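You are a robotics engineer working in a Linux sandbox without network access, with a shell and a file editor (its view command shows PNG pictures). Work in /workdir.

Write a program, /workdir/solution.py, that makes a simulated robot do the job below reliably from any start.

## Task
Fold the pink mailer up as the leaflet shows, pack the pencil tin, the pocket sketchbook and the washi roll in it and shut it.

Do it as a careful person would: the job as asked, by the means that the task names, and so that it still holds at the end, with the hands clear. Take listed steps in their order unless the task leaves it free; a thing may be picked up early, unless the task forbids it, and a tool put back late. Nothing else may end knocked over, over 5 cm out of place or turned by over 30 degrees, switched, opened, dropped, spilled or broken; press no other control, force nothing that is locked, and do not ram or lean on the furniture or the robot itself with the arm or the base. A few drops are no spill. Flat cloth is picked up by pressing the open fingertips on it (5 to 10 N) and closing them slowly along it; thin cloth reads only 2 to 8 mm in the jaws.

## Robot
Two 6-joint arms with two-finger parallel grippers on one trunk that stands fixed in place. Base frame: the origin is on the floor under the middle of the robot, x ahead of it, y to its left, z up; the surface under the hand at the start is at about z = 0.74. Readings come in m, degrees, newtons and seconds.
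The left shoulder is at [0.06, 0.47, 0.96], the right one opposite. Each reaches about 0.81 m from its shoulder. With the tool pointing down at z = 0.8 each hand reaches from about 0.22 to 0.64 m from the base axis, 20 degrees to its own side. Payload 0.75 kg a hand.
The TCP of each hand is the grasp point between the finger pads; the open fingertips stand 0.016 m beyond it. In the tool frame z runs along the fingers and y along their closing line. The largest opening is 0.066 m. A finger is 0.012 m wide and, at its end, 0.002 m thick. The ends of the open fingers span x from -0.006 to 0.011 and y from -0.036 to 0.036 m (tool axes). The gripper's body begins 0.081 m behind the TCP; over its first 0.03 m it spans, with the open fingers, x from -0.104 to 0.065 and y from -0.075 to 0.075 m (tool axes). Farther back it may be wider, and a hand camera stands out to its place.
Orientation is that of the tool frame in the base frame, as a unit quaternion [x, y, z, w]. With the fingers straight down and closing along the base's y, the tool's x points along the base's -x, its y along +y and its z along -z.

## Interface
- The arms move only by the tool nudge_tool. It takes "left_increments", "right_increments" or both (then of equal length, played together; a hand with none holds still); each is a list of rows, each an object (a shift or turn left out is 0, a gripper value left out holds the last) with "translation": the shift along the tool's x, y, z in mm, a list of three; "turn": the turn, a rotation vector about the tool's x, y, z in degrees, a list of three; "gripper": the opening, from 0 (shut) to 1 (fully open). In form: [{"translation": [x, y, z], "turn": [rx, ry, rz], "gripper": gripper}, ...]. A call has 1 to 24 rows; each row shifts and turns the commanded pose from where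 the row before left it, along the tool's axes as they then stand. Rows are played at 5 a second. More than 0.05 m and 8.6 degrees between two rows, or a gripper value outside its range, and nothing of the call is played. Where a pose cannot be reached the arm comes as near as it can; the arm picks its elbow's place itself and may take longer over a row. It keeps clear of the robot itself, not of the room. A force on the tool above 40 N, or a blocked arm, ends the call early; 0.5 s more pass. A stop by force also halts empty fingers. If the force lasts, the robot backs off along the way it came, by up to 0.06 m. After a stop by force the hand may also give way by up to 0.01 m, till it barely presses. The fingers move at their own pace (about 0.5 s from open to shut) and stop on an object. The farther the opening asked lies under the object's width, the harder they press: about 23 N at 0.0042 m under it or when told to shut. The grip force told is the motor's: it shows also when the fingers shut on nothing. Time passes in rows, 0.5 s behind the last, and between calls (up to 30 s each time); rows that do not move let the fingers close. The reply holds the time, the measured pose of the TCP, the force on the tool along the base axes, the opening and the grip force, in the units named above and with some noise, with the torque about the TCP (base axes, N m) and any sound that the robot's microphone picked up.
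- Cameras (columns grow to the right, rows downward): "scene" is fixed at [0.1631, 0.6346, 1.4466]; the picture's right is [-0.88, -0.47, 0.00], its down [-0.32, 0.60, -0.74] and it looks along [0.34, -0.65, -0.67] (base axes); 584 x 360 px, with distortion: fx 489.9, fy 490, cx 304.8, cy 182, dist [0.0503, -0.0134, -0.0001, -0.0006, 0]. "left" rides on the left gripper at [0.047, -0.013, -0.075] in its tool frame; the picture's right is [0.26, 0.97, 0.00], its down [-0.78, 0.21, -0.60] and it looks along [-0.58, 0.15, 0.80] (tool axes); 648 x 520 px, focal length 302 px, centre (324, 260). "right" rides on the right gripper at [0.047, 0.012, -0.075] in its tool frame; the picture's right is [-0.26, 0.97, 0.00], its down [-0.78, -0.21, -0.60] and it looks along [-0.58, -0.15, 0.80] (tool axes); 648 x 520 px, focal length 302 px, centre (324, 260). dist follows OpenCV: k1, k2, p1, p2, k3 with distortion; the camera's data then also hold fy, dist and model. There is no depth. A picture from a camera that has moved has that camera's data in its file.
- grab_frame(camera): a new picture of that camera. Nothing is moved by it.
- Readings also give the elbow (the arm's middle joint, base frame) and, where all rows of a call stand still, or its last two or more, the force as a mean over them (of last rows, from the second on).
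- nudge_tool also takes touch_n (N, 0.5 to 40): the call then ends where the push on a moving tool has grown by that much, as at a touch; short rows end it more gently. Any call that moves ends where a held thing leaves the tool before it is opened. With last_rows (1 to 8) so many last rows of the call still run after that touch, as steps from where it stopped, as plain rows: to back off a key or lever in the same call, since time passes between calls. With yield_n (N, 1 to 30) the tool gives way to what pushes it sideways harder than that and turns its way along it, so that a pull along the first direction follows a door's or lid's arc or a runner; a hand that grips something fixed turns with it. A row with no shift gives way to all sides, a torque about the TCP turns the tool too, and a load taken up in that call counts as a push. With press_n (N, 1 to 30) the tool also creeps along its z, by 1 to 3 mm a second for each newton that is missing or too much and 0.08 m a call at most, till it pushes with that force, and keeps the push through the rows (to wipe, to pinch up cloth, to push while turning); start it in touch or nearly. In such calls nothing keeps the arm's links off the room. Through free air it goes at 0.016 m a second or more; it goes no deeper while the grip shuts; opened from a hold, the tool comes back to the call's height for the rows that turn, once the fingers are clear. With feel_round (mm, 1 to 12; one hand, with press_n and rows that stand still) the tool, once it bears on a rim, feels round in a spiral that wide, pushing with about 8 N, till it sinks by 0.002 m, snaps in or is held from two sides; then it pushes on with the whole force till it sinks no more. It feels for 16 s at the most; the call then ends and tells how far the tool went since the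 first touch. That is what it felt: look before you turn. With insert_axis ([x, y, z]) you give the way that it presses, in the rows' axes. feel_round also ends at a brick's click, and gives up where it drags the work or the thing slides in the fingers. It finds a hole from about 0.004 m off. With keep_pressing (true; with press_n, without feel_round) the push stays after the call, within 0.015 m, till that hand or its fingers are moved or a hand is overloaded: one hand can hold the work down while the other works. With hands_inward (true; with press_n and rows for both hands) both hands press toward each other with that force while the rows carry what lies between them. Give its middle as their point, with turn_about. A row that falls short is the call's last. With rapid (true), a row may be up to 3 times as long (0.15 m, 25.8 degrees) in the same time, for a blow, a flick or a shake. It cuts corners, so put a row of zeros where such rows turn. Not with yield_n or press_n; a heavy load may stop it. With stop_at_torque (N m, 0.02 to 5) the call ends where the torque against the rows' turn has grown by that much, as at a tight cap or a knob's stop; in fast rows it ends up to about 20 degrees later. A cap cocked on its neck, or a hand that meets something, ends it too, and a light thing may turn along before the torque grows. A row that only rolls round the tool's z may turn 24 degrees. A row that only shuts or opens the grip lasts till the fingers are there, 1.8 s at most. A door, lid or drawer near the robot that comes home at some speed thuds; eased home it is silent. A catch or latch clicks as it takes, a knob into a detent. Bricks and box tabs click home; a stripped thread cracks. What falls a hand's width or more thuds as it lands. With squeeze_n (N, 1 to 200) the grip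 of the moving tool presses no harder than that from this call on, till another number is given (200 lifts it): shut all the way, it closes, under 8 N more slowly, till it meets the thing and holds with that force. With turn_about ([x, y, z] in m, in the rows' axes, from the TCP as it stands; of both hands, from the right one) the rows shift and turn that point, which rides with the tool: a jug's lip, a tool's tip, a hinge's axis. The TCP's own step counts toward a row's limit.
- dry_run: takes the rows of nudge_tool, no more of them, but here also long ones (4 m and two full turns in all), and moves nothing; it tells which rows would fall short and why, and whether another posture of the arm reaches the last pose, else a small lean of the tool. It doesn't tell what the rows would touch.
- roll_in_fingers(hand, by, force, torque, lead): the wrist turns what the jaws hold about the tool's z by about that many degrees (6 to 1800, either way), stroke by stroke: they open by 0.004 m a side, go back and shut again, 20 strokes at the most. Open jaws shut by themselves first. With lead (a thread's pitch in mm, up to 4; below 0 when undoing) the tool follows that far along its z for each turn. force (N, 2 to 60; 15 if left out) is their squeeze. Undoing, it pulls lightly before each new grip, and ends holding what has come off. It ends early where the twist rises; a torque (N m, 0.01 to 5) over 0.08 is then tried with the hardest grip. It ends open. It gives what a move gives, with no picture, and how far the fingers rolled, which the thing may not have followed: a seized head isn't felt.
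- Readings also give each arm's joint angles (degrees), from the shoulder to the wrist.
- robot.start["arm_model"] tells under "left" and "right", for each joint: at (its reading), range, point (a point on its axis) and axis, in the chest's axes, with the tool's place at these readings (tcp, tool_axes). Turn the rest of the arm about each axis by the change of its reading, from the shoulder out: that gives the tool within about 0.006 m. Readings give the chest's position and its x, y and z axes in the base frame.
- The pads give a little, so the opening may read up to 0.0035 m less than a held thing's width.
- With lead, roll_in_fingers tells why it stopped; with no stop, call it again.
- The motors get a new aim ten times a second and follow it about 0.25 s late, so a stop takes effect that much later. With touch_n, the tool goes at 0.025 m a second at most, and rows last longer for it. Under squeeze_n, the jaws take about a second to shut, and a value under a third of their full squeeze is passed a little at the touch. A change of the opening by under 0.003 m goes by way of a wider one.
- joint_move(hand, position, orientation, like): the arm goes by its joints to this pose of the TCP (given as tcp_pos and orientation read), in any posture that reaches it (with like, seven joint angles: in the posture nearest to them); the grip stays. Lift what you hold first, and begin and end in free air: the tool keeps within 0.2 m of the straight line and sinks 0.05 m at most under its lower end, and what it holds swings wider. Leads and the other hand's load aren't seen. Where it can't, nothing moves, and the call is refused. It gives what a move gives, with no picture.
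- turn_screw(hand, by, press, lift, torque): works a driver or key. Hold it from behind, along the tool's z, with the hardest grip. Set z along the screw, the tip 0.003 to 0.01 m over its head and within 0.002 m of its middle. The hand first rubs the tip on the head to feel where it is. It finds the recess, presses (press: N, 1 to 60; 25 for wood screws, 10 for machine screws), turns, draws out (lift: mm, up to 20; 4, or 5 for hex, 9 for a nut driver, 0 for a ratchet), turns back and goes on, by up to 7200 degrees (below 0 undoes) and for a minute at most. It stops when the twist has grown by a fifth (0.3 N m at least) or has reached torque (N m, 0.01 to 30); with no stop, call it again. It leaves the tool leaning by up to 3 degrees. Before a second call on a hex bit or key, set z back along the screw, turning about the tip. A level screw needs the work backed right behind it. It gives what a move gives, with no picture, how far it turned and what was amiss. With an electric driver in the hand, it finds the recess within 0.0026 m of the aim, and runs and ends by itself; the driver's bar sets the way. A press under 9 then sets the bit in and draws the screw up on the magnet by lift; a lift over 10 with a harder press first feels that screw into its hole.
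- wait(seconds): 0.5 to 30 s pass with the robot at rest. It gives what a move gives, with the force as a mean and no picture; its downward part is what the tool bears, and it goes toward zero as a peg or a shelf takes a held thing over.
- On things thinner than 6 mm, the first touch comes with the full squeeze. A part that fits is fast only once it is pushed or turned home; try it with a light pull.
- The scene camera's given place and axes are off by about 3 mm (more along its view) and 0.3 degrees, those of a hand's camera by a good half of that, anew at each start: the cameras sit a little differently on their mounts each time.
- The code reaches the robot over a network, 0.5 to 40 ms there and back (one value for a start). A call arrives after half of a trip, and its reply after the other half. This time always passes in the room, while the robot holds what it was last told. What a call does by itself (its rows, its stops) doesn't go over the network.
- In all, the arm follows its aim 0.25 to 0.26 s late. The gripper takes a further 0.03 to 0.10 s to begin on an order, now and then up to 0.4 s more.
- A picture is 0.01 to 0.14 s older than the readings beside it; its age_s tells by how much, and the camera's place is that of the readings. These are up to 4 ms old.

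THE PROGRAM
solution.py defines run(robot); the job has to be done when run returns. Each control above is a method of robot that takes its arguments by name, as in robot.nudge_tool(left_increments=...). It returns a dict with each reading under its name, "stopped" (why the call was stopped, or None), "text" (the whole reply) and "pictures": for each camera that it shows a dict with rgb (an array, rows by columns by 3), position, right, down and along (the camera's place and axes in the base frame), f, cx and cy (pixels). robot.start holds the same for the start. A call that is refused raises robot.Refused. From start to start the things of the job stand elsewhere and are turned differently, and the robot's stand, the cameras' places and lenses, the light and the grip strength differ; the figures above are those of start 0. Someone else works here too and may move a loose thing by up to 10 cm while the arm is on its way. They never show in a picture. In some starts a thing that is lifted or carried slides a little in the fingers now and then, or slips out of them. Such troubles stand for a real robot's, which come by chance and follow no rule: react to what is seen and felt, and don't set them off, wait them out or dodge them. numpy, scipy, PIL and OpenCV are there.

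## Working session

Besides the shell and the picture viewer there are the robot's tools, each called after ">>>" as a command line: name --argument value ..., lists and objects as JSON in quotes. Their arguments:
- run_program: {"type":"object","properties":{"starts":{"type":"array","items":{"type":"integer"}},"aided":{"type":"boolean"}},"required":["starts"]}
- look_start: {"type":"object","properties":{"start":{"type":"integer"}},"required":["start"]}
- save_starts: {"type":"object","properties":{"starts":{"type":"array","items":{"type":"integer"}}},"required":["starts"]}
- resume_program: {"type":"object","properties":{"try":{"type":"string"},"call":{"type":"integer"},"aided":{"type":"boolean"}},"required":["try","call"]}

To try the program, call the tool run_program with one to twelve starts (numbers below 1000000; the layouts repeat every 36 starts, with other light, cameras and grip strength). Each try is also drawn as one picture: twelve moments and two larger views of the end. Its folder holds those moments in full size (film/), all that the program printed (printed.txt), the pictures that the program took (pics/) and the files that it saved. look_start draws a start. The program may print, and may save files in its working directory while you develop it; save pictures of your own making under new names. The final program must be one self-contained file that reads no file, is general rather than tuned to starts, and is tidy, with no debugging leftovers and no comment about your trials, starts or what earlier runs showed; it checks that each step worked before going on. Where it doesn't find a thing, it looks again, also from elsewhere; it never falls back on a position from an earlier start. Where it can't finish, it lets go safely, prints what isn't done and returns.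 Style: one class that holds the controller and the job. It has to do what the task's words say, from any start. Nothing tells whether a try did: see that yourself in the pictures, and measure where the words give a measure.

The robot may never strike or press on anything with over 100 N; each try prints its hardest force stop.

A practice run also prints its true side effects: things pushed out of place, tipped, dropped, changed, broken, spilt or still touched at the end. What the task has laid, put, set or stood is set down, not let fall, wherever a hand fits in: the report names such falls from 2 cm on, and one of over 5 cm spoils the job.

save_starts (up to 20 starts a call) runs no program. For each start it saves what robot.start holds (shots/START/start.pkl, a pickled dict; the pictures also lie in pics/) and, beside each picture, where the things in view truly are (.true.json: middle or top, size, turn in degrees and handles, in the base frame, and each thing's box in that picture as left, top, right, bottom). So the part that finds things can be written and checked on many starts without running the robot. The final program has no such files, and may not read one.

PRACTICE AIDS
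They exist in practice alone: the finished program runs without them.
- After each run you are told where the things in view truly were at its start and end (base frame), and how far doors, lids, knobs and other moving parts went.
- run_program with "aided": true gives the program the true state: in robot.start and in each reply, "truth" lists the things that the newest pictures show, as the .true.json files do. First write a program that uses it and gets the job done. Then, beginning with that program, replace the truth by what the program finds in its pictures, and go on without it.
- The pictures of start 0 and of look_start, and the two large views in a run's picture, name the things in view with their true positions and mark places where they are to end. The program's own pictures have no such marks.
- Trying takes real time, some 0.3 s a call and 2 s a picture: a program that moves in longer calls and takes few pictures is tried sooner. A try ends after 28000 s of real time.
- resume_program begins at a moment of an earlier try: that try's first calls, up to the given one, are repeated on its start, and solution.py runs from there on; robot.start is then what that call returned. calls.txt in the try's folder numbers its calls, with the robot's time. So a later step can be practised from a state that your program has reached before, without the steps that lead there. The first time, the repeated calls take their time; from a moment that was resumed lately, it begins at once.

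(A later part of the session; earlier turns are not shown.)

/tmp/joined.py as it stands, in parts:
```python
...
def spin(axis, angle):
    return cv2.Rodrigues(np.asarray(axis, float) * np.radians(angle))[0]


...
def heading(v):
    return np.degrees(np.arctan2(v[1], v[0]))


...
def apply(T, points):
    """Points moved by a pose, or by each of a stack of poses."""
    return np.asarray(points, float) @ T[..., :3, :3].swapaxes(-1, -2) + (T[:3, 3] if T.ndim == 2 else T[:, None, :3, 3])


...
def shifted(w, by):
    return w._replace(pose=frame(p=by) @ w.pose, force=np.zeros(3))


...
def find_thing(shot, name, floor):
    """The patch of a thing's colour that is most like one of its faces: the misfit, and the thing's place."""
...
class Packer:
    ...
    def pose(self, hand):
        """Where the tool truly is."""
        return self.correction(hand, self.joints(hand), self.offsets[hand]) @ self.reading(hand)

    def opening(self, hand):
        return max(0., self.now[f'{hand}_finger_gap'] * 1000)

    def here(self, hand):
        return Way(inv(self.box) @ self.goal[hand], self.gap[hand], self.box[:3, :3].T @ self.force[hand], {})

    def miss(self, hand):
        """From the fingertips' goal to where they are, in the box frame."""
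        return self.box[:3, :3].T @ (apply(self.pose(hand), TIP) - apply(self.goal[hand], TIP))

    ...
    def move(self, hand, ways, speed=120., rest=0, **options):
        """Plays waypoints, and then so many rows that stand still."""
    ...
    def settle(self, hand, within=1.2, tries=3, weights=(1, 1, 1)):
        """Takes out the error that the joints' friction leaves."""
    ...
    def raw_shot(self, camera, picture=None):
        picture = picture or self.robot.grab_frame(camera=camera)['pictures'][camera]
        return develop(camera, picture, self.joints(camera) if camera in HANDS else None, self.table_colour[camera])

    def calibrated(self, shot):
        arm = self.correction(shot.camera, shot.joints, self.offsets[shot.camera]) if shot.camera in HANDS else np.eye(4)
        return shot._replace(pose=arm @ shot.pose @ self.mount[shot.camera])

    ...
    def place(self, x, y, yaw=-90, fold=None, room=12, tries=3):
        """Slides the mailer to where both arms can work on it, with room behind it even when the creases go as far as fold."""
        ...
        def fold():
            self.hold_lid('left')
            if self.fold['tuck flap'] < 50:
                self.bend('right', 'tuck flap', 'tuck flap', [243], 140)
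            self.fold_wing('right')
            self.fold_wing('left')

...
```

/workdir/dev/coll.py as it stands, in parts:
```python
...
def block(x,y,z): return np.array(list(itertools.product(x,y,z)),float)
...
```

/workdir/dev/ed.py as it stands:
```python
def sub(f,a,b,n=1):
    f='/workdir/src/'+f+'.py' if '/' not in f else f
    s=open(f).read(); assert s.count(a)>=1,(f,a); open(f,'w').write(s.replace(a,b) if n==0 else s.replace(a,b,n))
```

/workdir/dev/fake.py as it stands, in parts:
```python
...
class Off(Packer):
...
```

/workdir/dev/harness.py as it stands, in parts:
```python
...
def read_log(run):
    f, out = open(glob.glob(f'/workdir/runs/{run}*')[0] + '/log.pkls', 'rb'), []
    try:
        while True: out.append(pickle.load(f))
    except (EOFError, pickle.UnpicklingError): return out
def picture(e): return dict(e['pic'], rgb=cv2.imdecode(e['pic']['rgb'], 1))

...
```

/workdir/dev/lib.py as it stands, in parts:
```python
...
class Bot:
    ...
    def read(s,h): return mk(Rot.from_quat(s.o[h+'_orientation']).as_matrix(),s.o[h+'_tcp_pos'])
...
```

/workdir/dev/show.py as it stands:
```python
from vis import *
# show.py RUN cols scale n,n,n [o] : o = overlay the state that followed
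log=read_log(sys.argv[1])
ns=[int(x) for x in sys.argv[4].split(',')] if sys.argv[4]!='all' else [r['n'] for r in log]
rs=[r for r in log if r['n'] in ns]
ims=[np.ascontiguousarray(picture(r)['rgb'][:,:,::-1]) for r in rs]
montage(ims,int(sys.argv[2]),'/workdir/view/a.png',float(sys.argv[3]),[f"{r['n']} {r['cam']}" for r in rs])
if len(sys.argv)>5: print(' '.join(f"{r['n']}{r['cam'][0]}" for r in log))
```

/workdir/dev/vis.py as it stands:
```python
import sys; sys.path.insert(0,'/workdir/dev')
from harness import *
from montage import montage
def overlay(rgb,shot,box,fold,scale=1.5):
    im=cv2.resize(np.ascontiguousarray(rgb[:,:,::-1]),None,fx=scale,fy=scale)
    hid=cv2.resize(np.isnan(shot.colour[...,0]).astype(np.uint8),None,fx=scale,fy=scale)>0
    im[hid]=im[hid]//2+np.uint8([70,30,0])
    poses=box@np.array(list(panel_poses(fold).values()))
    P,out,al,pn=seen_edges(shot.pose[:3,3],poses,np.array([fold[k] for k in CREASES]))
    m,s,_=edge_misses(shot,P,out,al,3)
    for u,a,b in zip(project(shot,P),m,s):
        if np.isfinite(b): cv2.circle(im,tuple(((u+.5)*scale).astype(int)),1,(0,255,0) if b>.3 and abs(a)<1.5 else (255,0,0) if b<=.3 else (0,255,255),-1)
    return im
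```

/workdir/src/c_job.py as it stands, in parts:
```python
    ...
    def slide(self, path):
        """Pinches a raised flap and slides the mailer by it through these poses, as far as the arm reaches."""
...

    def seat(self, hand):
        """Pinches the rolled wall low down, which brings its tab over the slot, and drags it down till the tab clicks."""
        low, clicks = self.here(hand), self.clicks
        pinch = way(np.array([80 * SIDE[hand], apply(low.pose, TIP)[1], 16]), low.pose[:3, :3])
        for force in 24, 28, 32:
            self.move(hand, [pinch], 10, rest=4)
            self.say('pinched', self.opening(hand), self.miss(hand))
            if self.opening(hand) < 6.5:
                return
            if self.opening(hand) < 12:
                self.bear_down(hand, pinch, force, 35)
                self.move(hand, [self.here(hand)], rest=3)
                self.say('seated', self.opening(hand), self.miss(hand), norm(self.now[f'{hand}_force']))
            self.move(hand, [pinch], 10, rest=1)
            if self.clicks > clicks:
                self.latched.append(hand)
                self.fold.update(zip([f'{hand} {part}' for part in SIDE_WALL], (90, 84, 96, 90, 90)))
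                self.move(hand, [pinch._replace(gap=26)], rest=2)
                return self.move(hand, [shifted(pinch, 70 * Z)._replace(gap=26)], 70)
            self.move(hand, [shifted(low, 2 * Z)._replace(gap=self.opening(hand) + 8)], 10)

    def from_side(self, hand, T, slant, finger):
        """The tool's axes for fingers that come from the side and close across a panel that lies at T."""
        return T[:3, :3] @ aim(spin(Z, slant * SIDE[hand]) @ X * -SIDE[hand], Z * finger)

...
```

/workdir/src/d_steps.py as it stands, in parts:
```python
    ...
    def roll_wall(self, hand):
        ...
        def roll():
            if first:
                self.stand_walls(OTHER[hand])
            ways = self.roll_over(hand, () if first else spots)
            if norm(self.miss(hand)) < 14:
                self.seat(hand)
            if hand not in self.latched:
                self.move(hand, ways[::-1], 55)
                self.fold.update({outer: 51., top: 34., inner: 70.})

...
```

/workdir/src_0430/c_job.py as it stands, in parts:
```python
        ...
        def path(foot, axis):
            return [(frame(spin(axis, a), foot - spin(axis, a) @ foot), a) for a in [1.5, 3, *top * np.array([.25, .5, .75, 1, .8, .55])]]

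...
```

```bash
cd /workdir; ./o 104_start29 355 376 | grep " \. " | sed 's/bias.*//' | cut -c1-170; ./o 104_start29 519 533 | grep " \. " | sed 's/bias.*//' | cut -c1-170; ./o 101_start20 337 346 | grep " \. " | sed 's/bias.*//'; python - <<'E'
import sys; sys.path.insert(0,'dev')
from harness import *
for r in ('104_start29','101_start20'):
    print([(e['n'],e['now']['left_grasp_force'],e['now']['right_grasp_force']) for e in read_log(r) if e['cam']=='scene' and (335<e['n']<380 or 520<e['n']<535)])
E
```

```text
355 . l 2 F [-2.5 2.1 2.1] ask [0. 0. 0.] tip [-178.4 -0.6 70. ] miss [-0.1 -0.6 -0.4] gap 12.9 
356 . l 24 F [-1.9 3. 2.9] ask [-0. 1.9 -3.7] tip [-74. -0.3 13.6] miss [-3. -0.5 -2.1] gap 32.5 
358 . l 9 F [3.1 -8.8 -4.7] ask [0. 0. 0.] tip [-79.6 -0.7 14.7] miss [0.4 -0.9 -1.3] gap 8.5 
359 . l 3 F [4.9 -10.3 0.5] ask [0. 0. -8.] tip [-79.6 -0.8 14.6] miss [0.4 -1. -1.4] gap 8.5 
360 . l 1 F [8.3 -13. 11.7] ask [0. 0. -24.] tip [-79.5 -1.1 14.4] miss [0.5 -1.2 -1.6] gap 8.5 
361 . l 4 F [7. -14.2 12. ] ask [0. 0. -24.] tip [-79.6 -1.1 14.4] miss [0.4 -1.2 -1.6] gap 8.5 
363 . l 2 F [1.6 -3.9 -5.8] ask [0. 0. 0.] tip [-79.7 -1.3 16.3] miss [0.3 -1.5 0.3] gap 8.6 
364 . l 5 F [-3.5 7.6 3.2] ask [0. 0. 0.] tip [-74.2 0.6 17.7] miss [-3.2 0.5 0. ] gap 15.4 
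365 . l 9 F [5.7 -13.6 -0.6] ask [0. 0. 0.] tip [-74.4 0.5 17.7] miss [5.6 0.3 1.7] gap 8.5 
366 . l 3 F [6.7 -13.7 -0.3] ask [0. 0. -8.] tip [-74.5 -0.2 17.7] miss [5.5 -0.3 1.7] gap 8.6 
367 . l 1 F [10.4 -20. 11.4] ask [0. 0. -27.7] tip [-74.6 -0.7 17.5] miss [5.4 -0.8 1.5] gap 8.6 
368 . l 4 F [10.1 -19. 12.4] ask [0. 0. -27.7] tip [-74.7 -1.1 17.1] miss [5.3 -1.2 1.1] gap 8.6 
370 . l 2 F [5.1 -10.8 -0.7] ask [0. 0. 0.] tip [-75. -1.6 17.5] miss [5. -1.8 1.5] gap 8.6 
371 . l 5 F [-2.9 6.9 1.5] ask [0. 0. 0.] tip [-71.5 -0.4 18.7] miss [-0.5 -0.5 1. ] gap 16.6 
372 . l 9 F [6. -14.2 0.5] ask [0. 0. 0.] tip [-73.3 -0.7 19. ] miss [6.7 -0.9 3. ] gap 9.3 
373 . l 3 F [5. -12.6 0.2] ask [0. 0. -8.] tip [-73.8 -1.4 18.6] miss [6.2 -1.6 2.6] gap 9.3 
374 . l 1 F [9.6 -18.2 14.8] ask [0. 0. -29.4] tip [-73.8 -1.7 18.3] miss [6.2 -1.8 2.3] gap 9.3 
375 . l 4 F [8.8 -17.2 13.9] ask [0. 0. -29.4] tip [-74. -2. 18.1] miss [6. -2.1 2.1] gap 9.4 
519 . r 22 F [-1.7 -1.7 3.9] ask [0. -1.9 -3.7] tip [73.9 -2.1 11.2] miss [2.9 -2.3 -4.4] gap 31.9 
521 . r 9 F [2.9 4.1 -3.5] ask [0. 0. 0.] tip [82.1 -1.2 12.5] miss [2.1 -1.4 -3.5] gap 8.5 
522 . r 3 F [2.1 5. 2.3] ask [0. 0. -8.] tip [84.4 -2.5 11.3] miss [4.4 -2.6 -4.7] gap 8.5 
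523 . r 1 F [4.8 7.4 12. ] ask [0. 0. -24.] tip [85.4 -2.9 10.8] miss [5.4 -3. -5.2] gap 8.6 
524 . r 4 F [3.2 6.8 12.1] ask [0. 0. -24.] tip [85.8 -3.1 10.5] miss [5.8 -3.2 -5.5] gap 8.5 
526 . r 2 F [0.2 0.1 -3.6] ask [0. 0. 0.] tip [86.3 -2.8 11. ] miss [6.3 -3. -5. ] gap 8.5 
527 . r 5 F [-2.3 -5. 2.3] ask [0. 0. 0.] tip [73. -1.6 15.1] miss [2. -1.7 -2.6] gap 16.7 
528 . r 9 F [3.2 5.5 0.4] ask [0. 0. 0.] tip [80.7 -2.3 14.3] miss [0.7 -2.5 -1.7] gap 8.8 
529 . r 3 F [2.9 4.7 2.7] ask [0. 0. -8.] tip [81.7 -2.1 14. ] miss [1.7 -2.2 -2. ] gap 8.8 
530 . r 1 F [4.4 6.4 17.3] ask [0. 0. -28.] tip [83.8 -2.6 12.9] miss [3.8 -2.7 -3.1] gap 8.9 
531 . r 4 F [3. 4.5 19.5] ask [0. 0. -28.] tip [85. -3.7 12. ] miss [5. -3.8 -4. ] gap 8.1 
533 . r 2 F [-0.6 -1.8 0.5] ask [0. 0. 0.] tip [83.9 -2.4 13.5] miss [3.9 -2.6 -2.5] gap 8.1 
338 . l 9 F [1.5 -2.9 1.6] ask [0. 0. 0.] tip [-79.8 0.9 19.5] miss [0.2 0.9 5.5] gap 8.4 
340 . l 3 F [-0.1 -0.9 22.3] ask [0. 0. -12.] tip [-79.8 0.9 19.1] miss [0.2 0.9 7.1] gap 8.4 
342 . l 3 F [-1. 1.3 28.9] ask [0. 0. -22.] tip [-79.9 0.9 18. ] miss [0.1 0.9 6. ] gap 8.5 
344 . l 3 F [2.2 -3.1 30.9] ask [0. 0. -30.] tip [-79.8 0.5 16.4] miss [0.2 0.5 4.4] gap 8.5 
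346 . l 3 F [0.4 -3.9 -0.4] ask [0. 0. 0.] tip [-79.8 0.6 16.6] miss [0.2 0.6 2.6] gap 8.5 
[(336, 0.0, 0.0), (339, 0.1, 0.0), (347, 0.1, 0.0), (351, 0.1, 0.1), (357, 0.5, 0.1), (362, 32.8, 0.1), (369, 24.6, 0.0), (376, 16.8, 0.1), (525, 26.1, 12.1), (532, 25.8, 33.5)]
[(337, 0.5, 0.1), (339, 21.1, 0.0), (341, 21.2, 0.1), (343, 21.6, 0.0), (345, 21.7, 0.1), (348, 0.1, 0.1), (350, 0.1, 0.0)]
```

```bash
cd /workdir/dev; python - <<'E'
from ed import sub
t=open('../src/c_job.py').read()
a=t.index('    def seat(self'); b=t.index('    def from_side(')
t=t[:a]+'''    def press_home(self, hand, w):
        """Presses down ever harder, as far as the stop on force allows or till the fingers slide."""
        for force in range(7, 50, 7):
            self.move(hand, [w._replace(force=-force * Z)], 30, rest=1)
            if norm(self.now[f'{hand}_force']) > 25 or self.miss(hand)[2] < -6:
                break
        self.say('seated', self.opening(hand), self.miss(hand), force, norm(self.now[f'{hand}_force']))
        self.move(hand, [w._replace(force=-force / 3 * Z), w], 30)

    def seat(self, hand):
        """Pinches the rolled wall low down, which brings its tab over the slot, and then presses its ridge till the tab clicks."""
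        s, low, clicks = SIDE[hand], self.here(hand), self.clicks
        middle, R = np.array([80 * s, apply(low.pose, TIP)[1], 0]), low.pose[:3, :3]
        self.move(hand, [way(middle + 16 * Z, R)], 10, rest=4, squeeze_n=22)
        self.say('pinched', self.opening(hand), self.miss(hand))
        pinched = 6.5 < self.opening(hand) < 12
        middle[0] += self.miss(hand)[0]
        if pinched:
            self.press_home(hand, way(middle + (16 + self.miss(hand)[2]) * Z, R))
            middle[0] += self.miss(hand)[0]
        self.move(hand, [way(middle + 16 * Z, R, 28)], rest=2, squeeze_n=200)
        if pinched:
            ridge = way(middle + [-3.5 * s, 0, 68], R)
            self.move(hand, [way(middle + 80 * Z, R, 28), shifted(ridge, 12 * Z), shifted(ridge, 6 * Z)], 70, rest=1)
            self.settle(hand, 1, 3, (1, .3, 0))
            self.press_home(hand, ridge)
            self.move(hand, [shifted(ridge, 30 * Z)], 50)
        if self.clicks > clicks:
            self.latched.append(hand)
            self.fold.update(zip([f'{hand} {part}' for part in SIDE_WALL], (90, 82, 98, 90, 90)))
        return pinched

'''+t[b:]
open('../src/c_job.py','w').write(t)
sub('d_steps', """            if norm(self.miss(hand)) < 14:
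                self.seat(hand)
            if hand not in self.latched:
""", """            if norm(self.miss(hand)) > 14 or not self.seat(hand):
""")
E
python show.py 104_start29 2 1 545,548; grep -n "def find_thing" -B2 -A62 ../src/a_vision.py
```

```text
258-
259-
260:def find_thing(shot, name, floor):
261-    """The patch of a thing's colour that is most like one of its faces: the misfit, and the thing's place."""
262-    light, red, blue = cv2.blur(shot.colour, (3, 3)).transpose(2, 0, 1)
263-    (a, b, c), _, has_colour = THINGS[name]
264-    mask, best = has_colour(red, blue), (np.inf, None)
265-    count, labels, stats, _ = cv2.connectedComponentsWithStats(cv2.morphologyEx(np.uint8(mask), cv2.MORPH_CLOSE, np.ones((9, 9))))
266-    for label in 1 + np.flatnonzero(stats[1:, 4] > 30):
267-        patch = mask & (labels == label)
268-        pixels = np.argwhere(patch & (light > np.percentile(light[patch], 60) - .4))[:, ::-1]
269-        level = floor(on_level(shot, pixels, TABLE + c).mean(0))
270-        for size, unlikely in ((a, b, c), 0), ((c, b, a), 4), ((c, a, b), 6):
271-            middle, sides, yaw = cv2.minAreaRect(np.float32(on_level(shot, pixels, level + size[2])[:, :2]))
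272-            for turn, seen in (0, sides), (90, sides[::-1]):
273-                misfit = np.abs(np.subtract(seen, size[:2])).sum() + unlikely
274-                if misfit < best[0] and norm(np.subtract(middle, (400, 0))) < 600:
275-                    best = misfit, Place(planar(*middle, yaw + turn, level), size)
276-    return best
277-
278-
279-def find_tray(shots, points):
280-    """The wooden tray along which these points lie."""
281-    middle = points.mean(0)
282-    row = heading(np.linalg.svd(points - middle)[2][0])
283-    votes = [halved(vote(shot.colour @ np.float32([0, 1, -1]), .2, .06) * (pinkness(shot.colour) < 0) - (pinkness(shot.colour) > 0))
284-             for shot in shots]
285-
286-    def tray(x):
287-        return Place(planar(*middle + x[1:], row + 90 + x[0]), TRAY)
288-
289-    def score(x):
290-        return sum(covered(shot, own, [outline_points(tray(x))]) for shot, own in zip(shots, votes)) / 15
291-
292-    return tray(search(score, np.zeros(3), np.array([3, 4, 4])))
```

View /workdir/view/a.png

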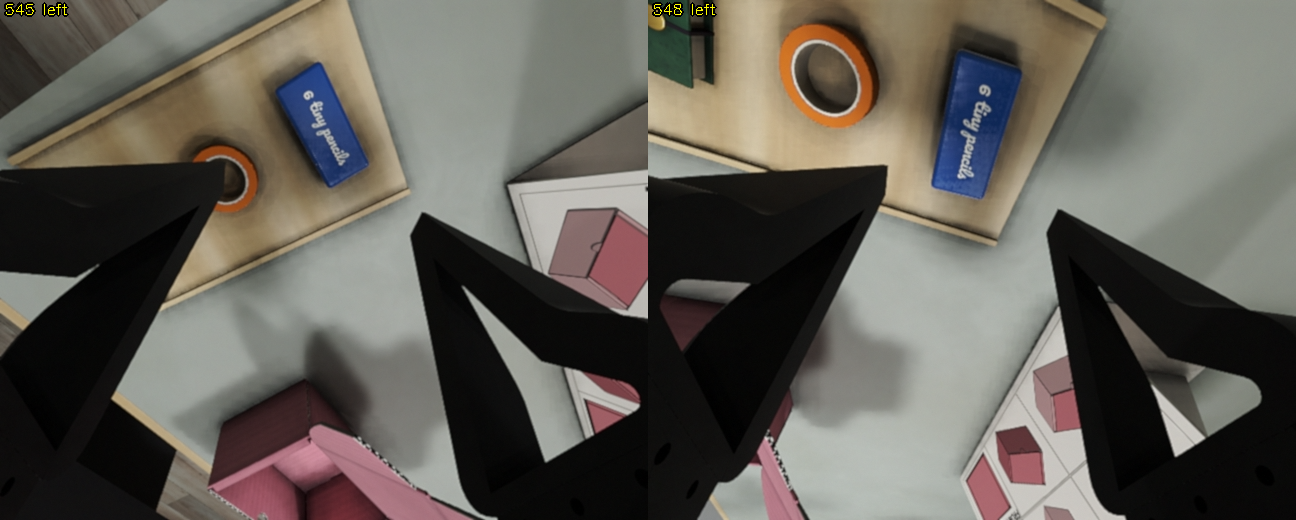

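```bash
cd /workdir/dev; cat relook.py | head -30; sed -n 1,75p ../src/a_vision.py; sed -n 232,258p ../src/a_vision.py
```

```text
from fake import *
# relook.py RUN n moved... : repeats the look that ended with call n
def relook(run,n,moved,**fold):
    log=[e for e in read_log(run) if n-2<=e['n']<=n]
    s=Off(np.eye(4)); s.__dict__.update({k:v for k,v in log[-1]['state'].items() if k not in('n','stage')}); s.set(**fold)
    s.view=lambda *a:None
    def raw(camera,pic=None):
        e=[e for e in log if e['cam']==camera][0]; s.now=e['now']
        return Packer.raw_shot(s,camera,picture(e))
    s.raw_shot=raw; s.truth={}
    for e in log: s.truth.update(e['truth'])
    s.quiet=(); s.checked=lambda fit,moved:(Dev.checked(s,fit,moved),print({ab(k):fit.found[k].round().tolist() for k in moved}))
    s.look(*moved); return s
if __name__=='__main__':
    names={ab(k):k for k in CREASES}
    relook(sys.argv[1],int(sys.argv[2]),[names[k] for k in sys.argv[3:]])


# ---------------------------------------------------------------- pictures

Shot = namedtuple('Shot', 'camera joints pose lens colour')
PINK = np.array([0, 1, .7], np.float32)
CAMERAS = ('scene', *HANDS)
GRID = corners(np.arange(-100, 900, 4), np.arange(-700, 700, 4), [TABLE]).reshape(250, 350, 3)


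def develop(camera, picture, joints, table):
    """A picture without distortion, as the logarithms of green, of red over green and of blue over green, less the table's.

    What the black arms hide is not a number.
    """
    lens = np.array([[picture['f'], 0, picture['cx'] - .5], [0, picture.get('fy', picture['f']), picture['cy'] - .5], [0, 0, 1]])
    rgb = cv2.undistort(picture['rgb'], lens, np.array(picture['dist'])) if 'dist' in picture else picture['rgb']
    red, green, blue = np.log(rgb.astype(np.float32) + 8).transpose(2, 0, 1)
    overexposed = np.clip((rgb[..., 0] - np.float32(243)) / 8, 0, 1)
    red += overexposed * np.clip(4 * (np.minimum(red, blue) - green) - .05, 0, .17)
    colour = np.dstack([green, red - green, blue - green]) - np.float32(table)
    smooth, size = cv2.blur(colour, (3, 3)), 5 if camera == 'scene' else 11
    light, redder, bluer = smooth.transpose(2, 0, 1)
    black = np.uint8((light < -1.05) & (np.abs(redder) < .2) & (bluer < .3) | (light + np.maximum(redder, bluer).clip(0) < -1.7))
    black = cv2.morphologyEx(cv2.morphologyEx(black, cv2.MORPH_OPEN, np.ones((size, size))), cv2.MORPH_CLOSE, np.ones((15, 15)))
    colour[cv2.dilate(black, np.ones((5, 5))) > 0] = np.nan
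    pose = frame(np.array([picture[axis] for axis in ('right', 'down', 'along')]).T, np.array(picture['position']) * 1000)
    return Shot(camera, joints, pose, lens, colour)


def project(shot, points):
    seen = (points - shot.pose[:3, 3]) @ (shot.pose[:3, :3] @ shot.lens.T)
    return seen[..., :2] / np.maximum(seen[..., 2:], 1)


def sample(image, pixels):
    return cv2.remap(image, np.float32(pixels), None, cv2.INTER_LINEAR, borderValue=(np.nan,) * 4)


def vote(measure, middle, width):
    """1 well over the middle, -1 well under it and 0 where nothing is seen."""
    return np.nan_to_num(np.clip((measure - middle) / width, -1, 1))


def pinkness(colour):
    return vote(colour @ PINK, .19, .08)


def find_blank(shots):
    """The pose at which the flat blank best covers the pink seen on the table, and the share of it that was seen."""
    votes = np.clip(sum(pinkness(sample(shot.colour, project(shot, GRID))) for shot in shots), -1, 1)
    best = -np.inf, None
    for yaw in range(-180, 180, 4):
        mask = np.zeros((151, 151), np.float32)
        for panel in PANELS.values():
            cv2.fillConvexPoly(mask, np.int32(panel.outline @ spin(Z, yaw)[1::-1, :2].T * 4 + 75 * 16), 1, shift=4)
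        scores = cv2.filter2D(votes, -1, 2 * mask - cv2.dilate(mask, np.ones((9, 9))), borderType=cv2.BORDER_CONSTANT)
        x, y, _ = GRID.reshape(-1, 3)[scores.argmax()]
        best = max(best, (scores.max() / mask.sum(), planar(x, y, yaw)), key=lambda pair: pair[0])
    return best


def covered(shot, votes, polygons):
    """The sum of the votes, in a picture of half the size, that convex polygons cover."""
    mask = np.zeros(votes.shape, np.uint8)
    pixels = np.int32(np.clip(project(shot, np.concatenate(polygons)) * 8 - 4, -1e5, 1e5))
    for end, polygon in zip(itertools.accumulate(map(len, polygons)), polygons):
        cv2.fillConvexPoly(mask, cv2.convexHull(pixels[end - len(polygon):end]), 1, shift=4)
    return cv2.mean(votes, mask)[0] * cv2.countNonZero(mask)


def halved(votes):
    return cv2.resize(votes, None, fx=.5, fy=.5, interpolation=cv2.INTER_AREA)




# ---------------------------------------------------------------- the things to pack

Thing = namedtuple('Thing', 'size spot has_colour')  # the jaws close across the first measure; the spot is in the box
THINGS = {'pencil tin': Thing((34, 72, 16), (-29, 0), lambda red, blue: (blue - red > .5) & (blue > .25)),
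          'pocket sketchbook': Thing((50, 38, 17), (21, 27), lambda red, blue: (red < -.12) & (blue < .05)),
          'washi roll': Thing((44, 44, 16), (21, -18), lambda red, blue: (red > .24) & (blue < -.45) & (red - blue > .95))}
Place = namedtuple('Place', 'pose size')
TRAY, TRAY_FLOOR = (140, 240, 10), 6


def outline_points(place):
    """Points round the top of a block."""
    ring = np.array([(-1, -1, 2), (1, -1, 2), (1, 1, 2), (-1, 1, 2), (-1, -1, 2)]) * place.size / 2
    return apply(place.pose, np.concatenate([np.linspace(a, b, int(norm(a - b) / 8) + 2) for a, b in zip(ring, ring[1:])]))


def beyond(place, points):
    """How far points lie outside a block, seen from above."""
    return (np.abs((points - place.pose[:3, 3]) @ place.pose[:3, :2]) - np.array(place.size[:2]) / 2).max(-1)


def on_level(shot, pixels, z):
    rays = np.c_[pixels, np.ones(len(pixels))] @ inv(shot.lens).T @ shot.pose[:3, :3].T
    return shot.pose[:3, 3] + rays * (z - shot.pose[2, 3]) / np.minimum(rays[:, 2:], -.1)
```

```bash
cd /workdir/dev; cat > t61.py <<'E'
from fake import *
log=[e for e in read_log(sys.argv[1]) if e['cam']=='left' and e['n'] in eval(sys.argv[2])]
for e in log:
    s=Off(np.eye(4)); s.__dict__.update({k:v for k,v in e['state'].items() if k not in('n','stage')}); s.now=e['now']
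    shot=s.calibrated(s.raw_shot('left',picture(e)))
    print(e['n'],'cam',shot.pose[:3,3],shot.pose[:3,2]*100)
    for name in THINGS:
        m,p=find_thing(shot,name,s.floor); t=e['truth'].get(name)
        print('  ',name,round(m,1),p and p.pose[:3,3],p and p.size,p and round(heading(p.pose[:,0])),t and (np.array(t['centre'])*1000,t['yaw'],np.array(t['size'])*1000))
E
python t61.py 104_start29 "[545,548]"
```

```text
545 cam [500.3 295.3 974.3] [-11.3 -40.6 -90.7]
   pencil tin 4.7 [518.8 281.1 746. ] (34, 72, 16) 1 (array([520., 273., 754.]), -90.0, array([72., 34., 16.]))
   pocket sketchbook inf None None None (array([367., 285., 754.]), -11.0, array([38., 50., 17.]))
   washi roll 13.9 [450.8 286.2 746. ] (44, 44, 16) 89 (array([445., 279., 754.]), -95.0, array([44., 44., 16.]))
548 cam [506.5 322.4 931.3] [ 16.3 -57.1 -80.4]
   pencil tin 20.6 [505.1 285.8 746. ] (16, 34, 72) 13 (array([520., 273., 754.]), -90.0, array([72., 34., 16.]))
   pocket sketchbook 15.9 [401.9 292.8 746. ] (17, 38, 50) 165 (array([367., 285., 754.]), -11.0, array([38., 50., 17.]))
   washi roll 6.7 [444.6 288.9 746. ] (44, 44, 16) 80 (array([445., 279., 754.]), -95.0, array([44., 44., 16.]))
```

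```bash
cd /workdir/dev; grep " frame " ../runs/097_start*/out.txt; cat >> t61.py <<'E'
    light, red, blue = cv2.blur(shot.colour, (3, 3)).transpose(2, 0, 1)
    im=np.ascontiguousarray(picture(e)['rgb'][:,:,::-1]); im[np.isnan(light)]=(0,0,120)
    for name in THINGS:
        m=THINGS[name].has_colour(red,blue); im[m]=(255,255,0)
        if m.any():
            im[m&(light>np.percentile(light[m],60)-.4)]=(255,0,255)
    ims=globals().get('ims',[])+[im]
cv2.imwrite('/workdir/view/a.png',np.hstack(ims))
E
python t61.py 104_start29 "[545,548]" >/dev/null
```

```text
../runs/097_start13/out.txt:41 frame [0.4 4.6] 0.6
../runs/097_start20/out.txt:38 frame [1.1 4.4] 0.7
../runs/097_start25/out.txt:41 frame [-0.4  1.3] 0.5
../runs/097_start29/out.txt:44 frame [2.1 4.7] 0.6
../runs/097_start3/out.txt:41 frame [2.4 2.5] 0.5
../runs/097_start8/out.txt:37 frame [-2.  -0.4] 0.4
```

View /workdir/view/a.png

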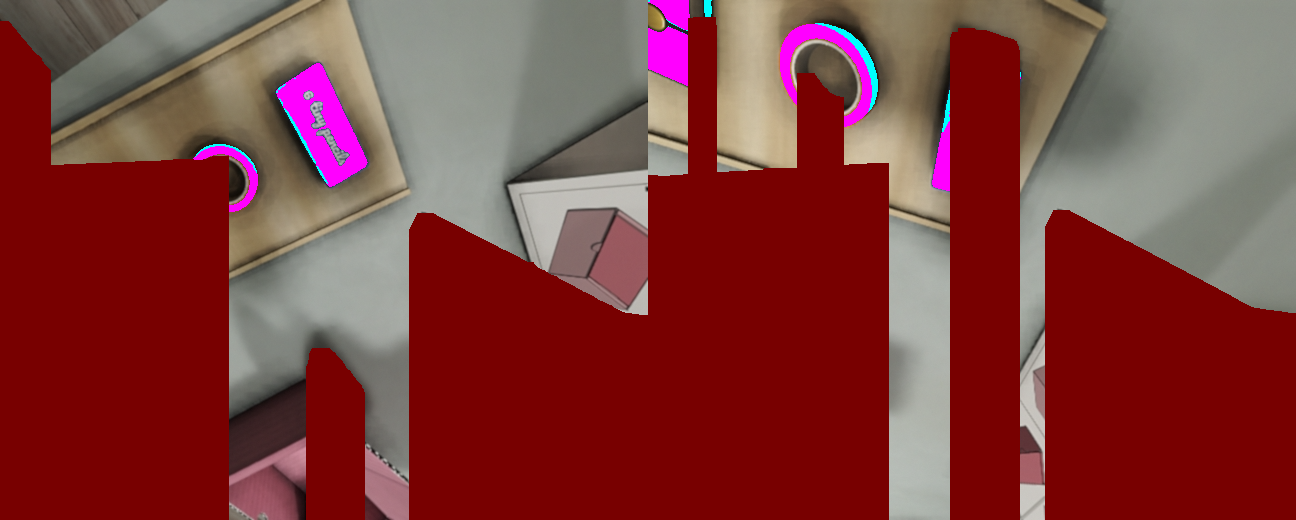

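```bash
cd /workdir/dev; grep -n "blur\|filter2D\|Sobel" ../src/*.py | cut -c1-150; python - <<'E'
from ed import sub
sub('a_vision', "light, red, blue = cv2.blur(shot.colour, (3, 3)).transpose(2, 0, 1)", "light, red, blue = cv2.blur(np.nan_to_num(shot.colour), (3, 3)).transpose(2, 0, 1)")
E
python t61.py 104_start29 "[545,548]"; cd ..; ./r 104_start29 510
```

```text
../src/a_vision.py:22:    smooth, size = cv2.blur(colour, (3, 3)), 5 if camera == 'scene' else 11
../src/a_vision.py:57:        scores = cv2.filter2D(votes, -1, 2 * mask - cv2.dilate(mask, np.ones((9, 9))), borderType=cv2.BORDER_CONSTANT)
../src/a_vision.py:262:    light, red, blue = cv2.blur(shot.colour, (3, 3)).transpose(2, 0, 1)
545 cam [500.3 295.3 974.3] [-11.3 -40.6 -90.7]
   pencil tin 4.7 [518.8 281.1 746. ] (34, 72, 16) 1 (array([520., 273., 754.]), -90.0, array([72., 34., 16.]))
   pocket sketchbook inf None None None (array([367., 285., 754.]), -11.0, array([38., 50., 17.]))
   washi roll 9.2 [448.9 285.1 746. ] (44, 44, 16) 76 (array([445., 279., 754.]), -95.0, array([44., 44., 16.]))
548 cam [506.5 322.4 931.3] [ 16.3 -57.1 -80.4]
   pencil tin 5.3 [518.5 281.9 746. ] (34, 72, 16) 1 (array([520., 273., 754.]), -90.0, array([72., 34., 16.]))
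   pocket sketchbook 14.9 [402.1 292.7 746. ] (17, 38, 50) 167 (array([367., 285., 754.]), -11.0, array([38., 50., 17.]))
   washi roll 3.6 [444.2 287.  746. ] (44, 44, 16) 85 (array([445., 279., 754.]), -95.0, array([44., 44., 16.]))
```

>>> resume_program --try "104_start29" --call 510 --aided true

```text
start 29: the program ran to its end; ended at 1119 s after 182 calls; force stops 0; side effects: none; picture: runs/105_start29/film.png
truly, at the start (base frame, m): pink mailer middle [0.366, -0.065, 0.741], turned -102.0 degrees; pencil tin middle [0.52, 0.273, 0.754], turned -90.0 degrees; pink mailer inside top [0.37, -0.066, 0.743], turned -102.0 degrees; pocket sketchbook middle [0.367, 0.285, 0.754], turned -11.0 degrees; washi roll middle [0.445, 0.279, 0.754], turned -95.0 degrees; pink mailer front wall middle [0.286, -0.048, 0.741], turned to 0.0 degrees (shut 90.0, open 0.0); pink mailer back wall middle [0.448, -0.083, 0.741], turned to -0.0 degrees (shut 90.0, open 0.0); pink mailer right outer wall middle [0.342, -0.178, 0.741], turned to -0.0 degrees (shut 90.0, open 0.0); pink mailer right front ear middle [0.265, -0.148, 0.741], turned to -0.0 degrees (shut 90.0, open 0.0); order board middle [0.445, 0.279, 0.745], turned -95.0 degrees; pink mailer left front ear middle [0.308, 0.052, 0.741], turned to -0.0 degrees (shut 90.0, open 0.0); pink mailer left outer wall middle [0.39, 0.047, 0.741], turned to -0.0 degrees (shut 90.0, open 0.0); pink mailer right back ear middle [0.425, -0.182, 0.741], turned to 0.0 degrees (shut 90.0, open 0.0); pink mailer right wall top middle [0.335, -0.212, 0.741], turned to -0.0 degrees (shut 90.0, open 0.0); pink mailer left back ear middle [0.468, 0.018, 0.741], turned to 0.0 degrees (shut 90.0, open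 0.0); pink mailer left wall top middle [0.398, 0.081, 0.741], turned to -0.0 degrees (shut 90.0, open 0.0)
truly, at the end (base frame, m): pink mailer middle [0.368, -0.013, 0.741], turned -77.0 degrees; pencil tin middle [0.353, 0.022, 0.751], turned -163.0 degrees; pink mailer inside top [0.371, -0.012, 0.743], turned -77.0 degrees; pocket sketchbook middle [0.4, -0.044, 0.751], turned -167.0 degrees; washi roll middle [0.354, -0.067, 0.751], turned -84.0 degrees; pink mailer right wall top middle [0.385, -0.091, 0.804], turned to 94.3 degrees (shut 90.0, open 0.0); pink mailer front wall middle [0.316, -0.025, 0.773], turned to 88.1 degrees (shut 90.0, open 0.0); pink mailer right front ear middle [0.356, -0.098, 0.772], turned to 89.4 degrees (shut 90.0, open 0.0); pink mailer right inner wall middle [0.384, -0.088, 0.773], turned to 85.0 degrees (shut 90.0, open 0.0); pink mailer right outer wall middle [0.386, -0.095, 0.773], turned to 89.6 degrees (shut 90.0, open 0.0); pink mailer back wall middle [0.418, -0.002, 0.773], turned to 90.0 degrees (shut 90.0, open 0.0); pink mailer left wall top middle [0.35, 0.065, 0.805], turned to 85.1 degrees (shut 90.0, open 0.0); pink mailer left front ear middle [0.321, 0.058, 0.772], turned to 89.4 degrees (shut 90.0, open 0.0); pink mailer left inner wall middle [0.351, 0.061, 0.774], turned to 94.2 degrees (shut 90.0, open 0.0); pink mailer lid middle [0.454, 0.006, 0.838], turned to -47.7 degrees (shut 90.0, open 0.0); pink mailer left outer wall middle [0.349, 0.068, 0.773], turned to 89.6 degrees (shut 90.0, open 0.0)
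truly, parts that move: pink mailer front wall turns from 90 (shut) to 0 (open) degrees: 0 at the start, 0 to 91.2 on the way, 88.1 at the end; pink mailer back wall turns from 90 (shut) to 0 (open) degrees: -0 at the start, -0 to 92.8 on the way, 90 at the end; pink mailer right outer wall turns from 90 (shut) to 0 (open) degrees: -0 at the start, -0 to 90.4 on the way, 89.6 at the end; pink mailer right front ear turns from 90 (shut) to 0 (open) degrees: -0 at the start, -0 to 109 on the way, 89.4 at the end; pink mailer left front ear turns from 90 (shut) to 0 (open) degrees: -0 at the start, -0 to 90 on the way, 89.4 at the end; pink mailer left outer wall turns from 90 (shut) to 0 (open) degrees: -0 at the start, -0 to 90.4 on the way, 89.6 at the end; pink mailer right back ear turns from 90 (shut) to 0 (open) degrees: 0 at the start, 0 to 111 on the way, 89.4 at the end; pink mailer right wall top turns from 90 (shut) to 0 (open) degrees: -0 at the start, -0 to 97.9 on the way, 94.3 at the end
```

```bash
cd /workdir; ./o 105_start29 | cut -c1-170
```

```text
510 MARK STAGE roll the right wall over 0s
510 MARK locking the right wall 0s
519 rolled 32.2 [3.1 0.2 -1.9] RIW=63 ROW=89 RBE=89 RFE=89 RWT=98 BW=90
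520 pinched 8.3 [1.7 -0.1 -0.5]
527 seated 8.4 [1.2 -0.2 -1. ] 42 27.9 ROW=90 RIW=106 RBE=90 RFE=90 RWT=74
532 NOTE heard: click
535 seated 0.1 [0.1 0.2 -2.6] 21 25.0 RWT=95 RIW=85 ROW=90 RBE=89 RFE=89
544 LOOK 814/1032 (342,-3,-89) d(2,-1,-0) ROW=90 RWT=82(!95) RIW=98(!85) err -0.0 0.3 0.0
544 place [340. 0.]
544 MARK STAGE pack the things 35s
544 MARK pencil tin 35s
547 pack pencil tin 5.0 [0. 0. -100.] [0. 0. -100.]
550 again 5.3 [-0.4 1. 0. ]
553 gripped 32.8 [-0.4 -1.1 -2.1]
558 put 32.8 [-0.6 -1. 0.9]
563 MARK pocket sketchbook 55s
566 pack pocket sketchbook 3.9 [-3.4 -17. -98.5] [0. 17.4 -98.5]
568 again 3.2 [-0.8 0.5 0. ]
572 gripped 48.8 [-0.6 -1.7 -2. ]
578 put 48.8 [0.8 -0.1 0.9]
583 MARK washi roll 76s
586 pack washi roll 6.0 [0. 0. -100.] [0. 0. -100.]
588 again 3.9 [0.3 0.1 0. ]
591 gripped 41.9 [-1.4 -1.4 -1.7]
596 put 41.9 [-1. 0.6 0.2]
601 pack washi roll 1.2 [4.1 -16.9 -98.5] [0. 17.4 -98.5]
603 again 2.6 [0.1 0.6 0. ]
608 gripped 42.8 [1.7 -0. -1.6]
616 put 42.8 [-0.5 -1.8 -0.4]
621 pack washi roll 0.6 [4.4 -16.8 -98.5] [0. 17.4 -98.5]
624 again 2.6 [1.6 -0.1 0. ]
629 gripped 41.8 [2.8 0.2 -1.2]
637 put 41.8 [-0.6 -1.9 -0.2]
642 pack washi roll 0.9 [4.4 -16.8 -98.5] [0. 17.4 -98.5]
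645 again 3.1 [0.9 -0.2 0. ]
650 gripped 43.0 [2.3 0.6 -2.5]
658 put 43.0 [1.1 -1.3 -0.1]
663 pack washi roll 0.0 [16.9 4.1 -98.5] [0. 17.4 -98.5]
665 again 3.2 [1. 0.2 0. ]
671 gripped 2.0 [4.9 1.7 0.1]
671 TROUBLE the washi roll is not in the fingers
680 pack washi roll 3.7 [2.2 17.2 -98.5] [0. 17.4 -98.5]
682 again 21.0 [-8. 5.5 0. ]
682 TROUBLE the washi roll has moved
689 pack washi roll -2.0 [-1.1 17.3 -98.5] [0. 17.4 -98.5]
690 RECOVER left [-13.4 -7.4 -17.5] 3.8
692 again 27.7 [-8.4 6.8 0. ]
692 TROUBLE the washi roll has moved
692 HALT packing the washi roll
692 MARK end 184s
```

```bash
cd /workdir/dev; python - <<'E'
from ed import sub
sub('a_vision', '''    """Points round the top of a block."""
    ring = np.array([(-1, -1, 2), (1, -1, 2), (1, 1, 2), (-1, 1, 2), (-1, -1, 2)]) * place.size / 2
''', '''    """Points round the top of a block, or of a disc if it is as long as wide."""
    ring = [(-1, -1, 2), (1, -1, 2), (1, 1, 2), (-1, 1, 2), (-1, -1, 2)]
    if place.size[0] == place.size[1]:
        ring = [spin(Z, a) @ (1, 0, 2) for a in range(0, 361, 30)]
    ring = np.array(ring) * place.size / 2
''')
sub('d_steps', """        pose, size = self.places[name]
        return beyond""", """        return beyond""")
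E
./../o 105_start29 558 601 | grep find; python show.py 105_start29 3 .8 563,583,601
```

```text
563 find pencil tin 8.1 [338.5 28.4 743. ] (34, 72, 16)
566 find pocket sketchbook 3.8 [365.4 290.6 746. ] (50, 38, 17)
583 find pocket sketchbook 6.1 [365.5 -25.5 743. ] (50, 38, 17)
586 find washi roll 2.7 [442.5 286.2 746. ] (44, 44, 16)
601 find washi roll 3.4 [321.6 -22.5 743. ] (44, 44, 16)
```

View /workdir/view/a.png

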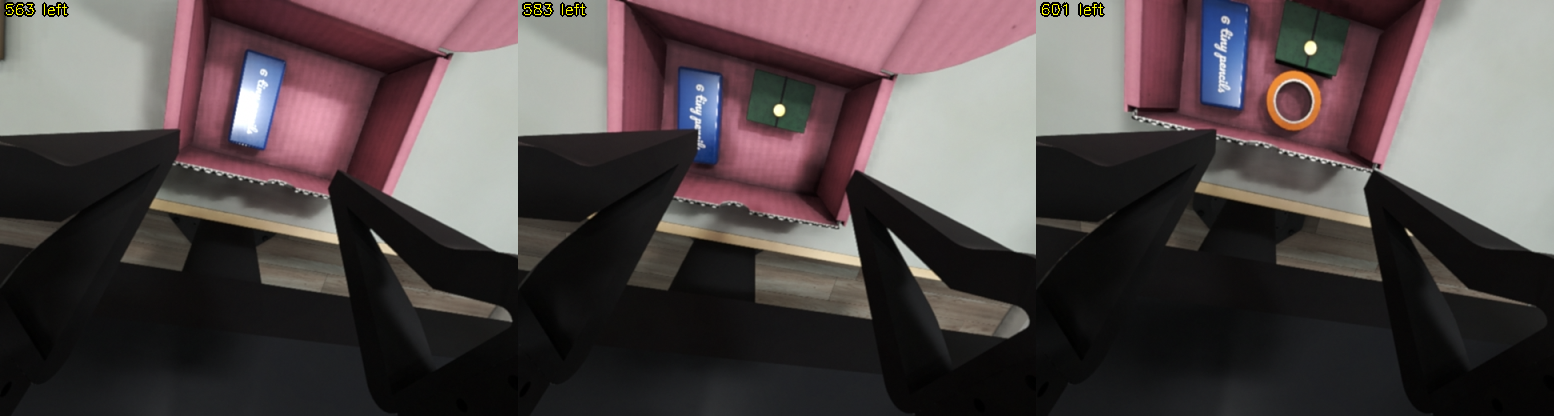

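```bash
cd /workdir; ./r 105_start29 583
```

```text
(no output)
```

>>> resume_program --try "105_start29" --call 583 --aided true

```text
start 29: the program ran to its end; ended at 1031 s after 49 calls; force stops 0; side effects: none; picture: runs/106_start29/film.png
truly, at the start (base frame, m): pink mailer middle [0.366, -0.065, 0.741], turned -102.0 degrees; pencil tin middle [0.52, 0.273, 0.754], turned -90.0 degrees; pink mailer inside top [0.37, -0.066, 0.743], turned -102.0 degrees; pocket sketchbook middle [0.367, 0.285, 0.754], turned -11.0 degrees; washi roll middle [0.445, 0.279, 0.754], turned -95.0 degrees; pink mailer front wall middle [0.286, -0.048, 0.741], turned to 0.0 degrees (shut 90.0, open 0.0); pink mailer back wall middle [0.448, -0.083, 0.741], turned to -0.0 degrees (shut 90.0, open 0.0); pink mailer right outer wall middle [0.342, -0.178, 0.741], turned to -0.0 degrees (shut 90.0, open 0.0); pink mailer right front ear middle [0.265, -0.148, 0.741], turned to -0.0 degrees (shut 90.0, open 0.0); order board middle [0.445, 0.279, 0.745], turned -95.0 degrees; pink mailer left front ear middle [0.308, 0.052, 0.741], turned to -0.0 degrees (shut 90.0, open 0.0); pink mailer left outer wall middle [0.39, 0.047, 0.741], turned to -0.0 degrees (shut 90.0, open 0.0); pink mailer right back ear middle [0.425, -0.182, 0.741], turned to 0.0 degrees (shut 90.0, open 0.0); pink mailer right wall top middle [0.335, -0.212, 0.741], turned to -0.0 degrees (shut 90.0, open 0.0); pink mailer left back ear middle [0.468, 0.018, 0.741], turned to 0.0 degrees (shut 90.0, open 0.0); pink mailer left wall top middle [0.398, 0.081, 0.741], turned to -0.0 degrees (shut 90.0, open 0.0)
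truly, at the end (base frame, m): pink mailer middle [0.322, 0.005, 0.741], turned -18.0 degrees; pencil tin middle [0.287, 0.027, 0.751], turned -107.0 degrees; pink mailer inside top [0.323, 0.009, 0.743], turned -18.0 degrees; pocket sketchbook middle [0.344, 0.01, 0.762], turned -101.0 degrees; washi roll middle [0.335, -0.029, 0.751], turned -123.0 degrees; pink mailer tuck flap middle [0.367, 0.144, 0.891], turned to 0.2 degrees (shut 90.0, open 0.0); pink mailer lid middle [0.349, 0.089, 0.838], turned to -47.6 degrees (shut 90.0, open 0.0); pink mailer left lid wing middle [0.259, 0.118, 0.838], turned to 0.2 degrees (shut 90.0, open 0.0); pink mailer right lid wing middle [0.437, 0.056, 0.843], turned to 16.5 degrees (shut 90.0, open 0.0); pink mailer left wall top middle [0.246, 0.03, 0.805], turned to 85.2 degrees (shut 90.0, open 0.0); pink mailer front wall middle [0.306, -0.045, 0.773], turned to 87.9 degrees (shut 90.0, open 0.0); pink mailer left inner wall middle [0.249, 0.029, 0.774], turned to 94.1 degrees (shut 90.0, open 0.0); pink mailer back wall middle [0.338, 0.054, 0.773], turned to 90.1 degrees (shut 90.0, open 0.0); pink mailer left outer wall middle [0.243, 0.031, 0.773], turned to 89.6 degrees (shut 90.0, open 0.0); pink mailer right wall top middle [0.399, -0.019, 0.804], turned to 94.4 degrees (shut 90.0, open 0.0); pink mailer right inner wall middle [0.395, -0.018, 0.773], turned to 85.0 degrees (shut 90.0, open 0.0)
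truly, parts that move: pink mailer front wall turns from 90 (shut) to 0 (open) degrees: 0 at the start, 0 to 88.5 on the way, 87.9 at the end; pink mailer back wall turns from 90 (shut) to 0 (open) degrees: -0 at the start, -0 to 90.3 on the way, 90.1 at the end; pink mailer right outer wall turns from 90 (shut) to 0 (open) degrees: -0 at the start, -0 to 90 on the way, 89.6 at the end; pink mailer right front ear turns from 90 (shut) to 0 (open) degrees: -0 at the start, -0 to 89.6 on the way, 89.4 at the end; pink mailer left front ear turns from 90 (shut) to 0 (open) degrees: -0 at the start, -0 to 90 on the way, 89.4 at the end; pink mailer left outer wall turns from 90 (shut) to 0 (open) degrees: -0 at the start, -0 to 90.4 on the way, 89.6 at the end; pink mailer right back ear turns from 90 (shut) to 0 (open) degrees: 0 at the start, 0 to 89.5 on the way, 89.4 at the end; pink mailer right wall top turns from 90 (shut) to 0 (open) degrees: -0 at the start, -0 to 97.9 on the way, 94.4 at the end
```

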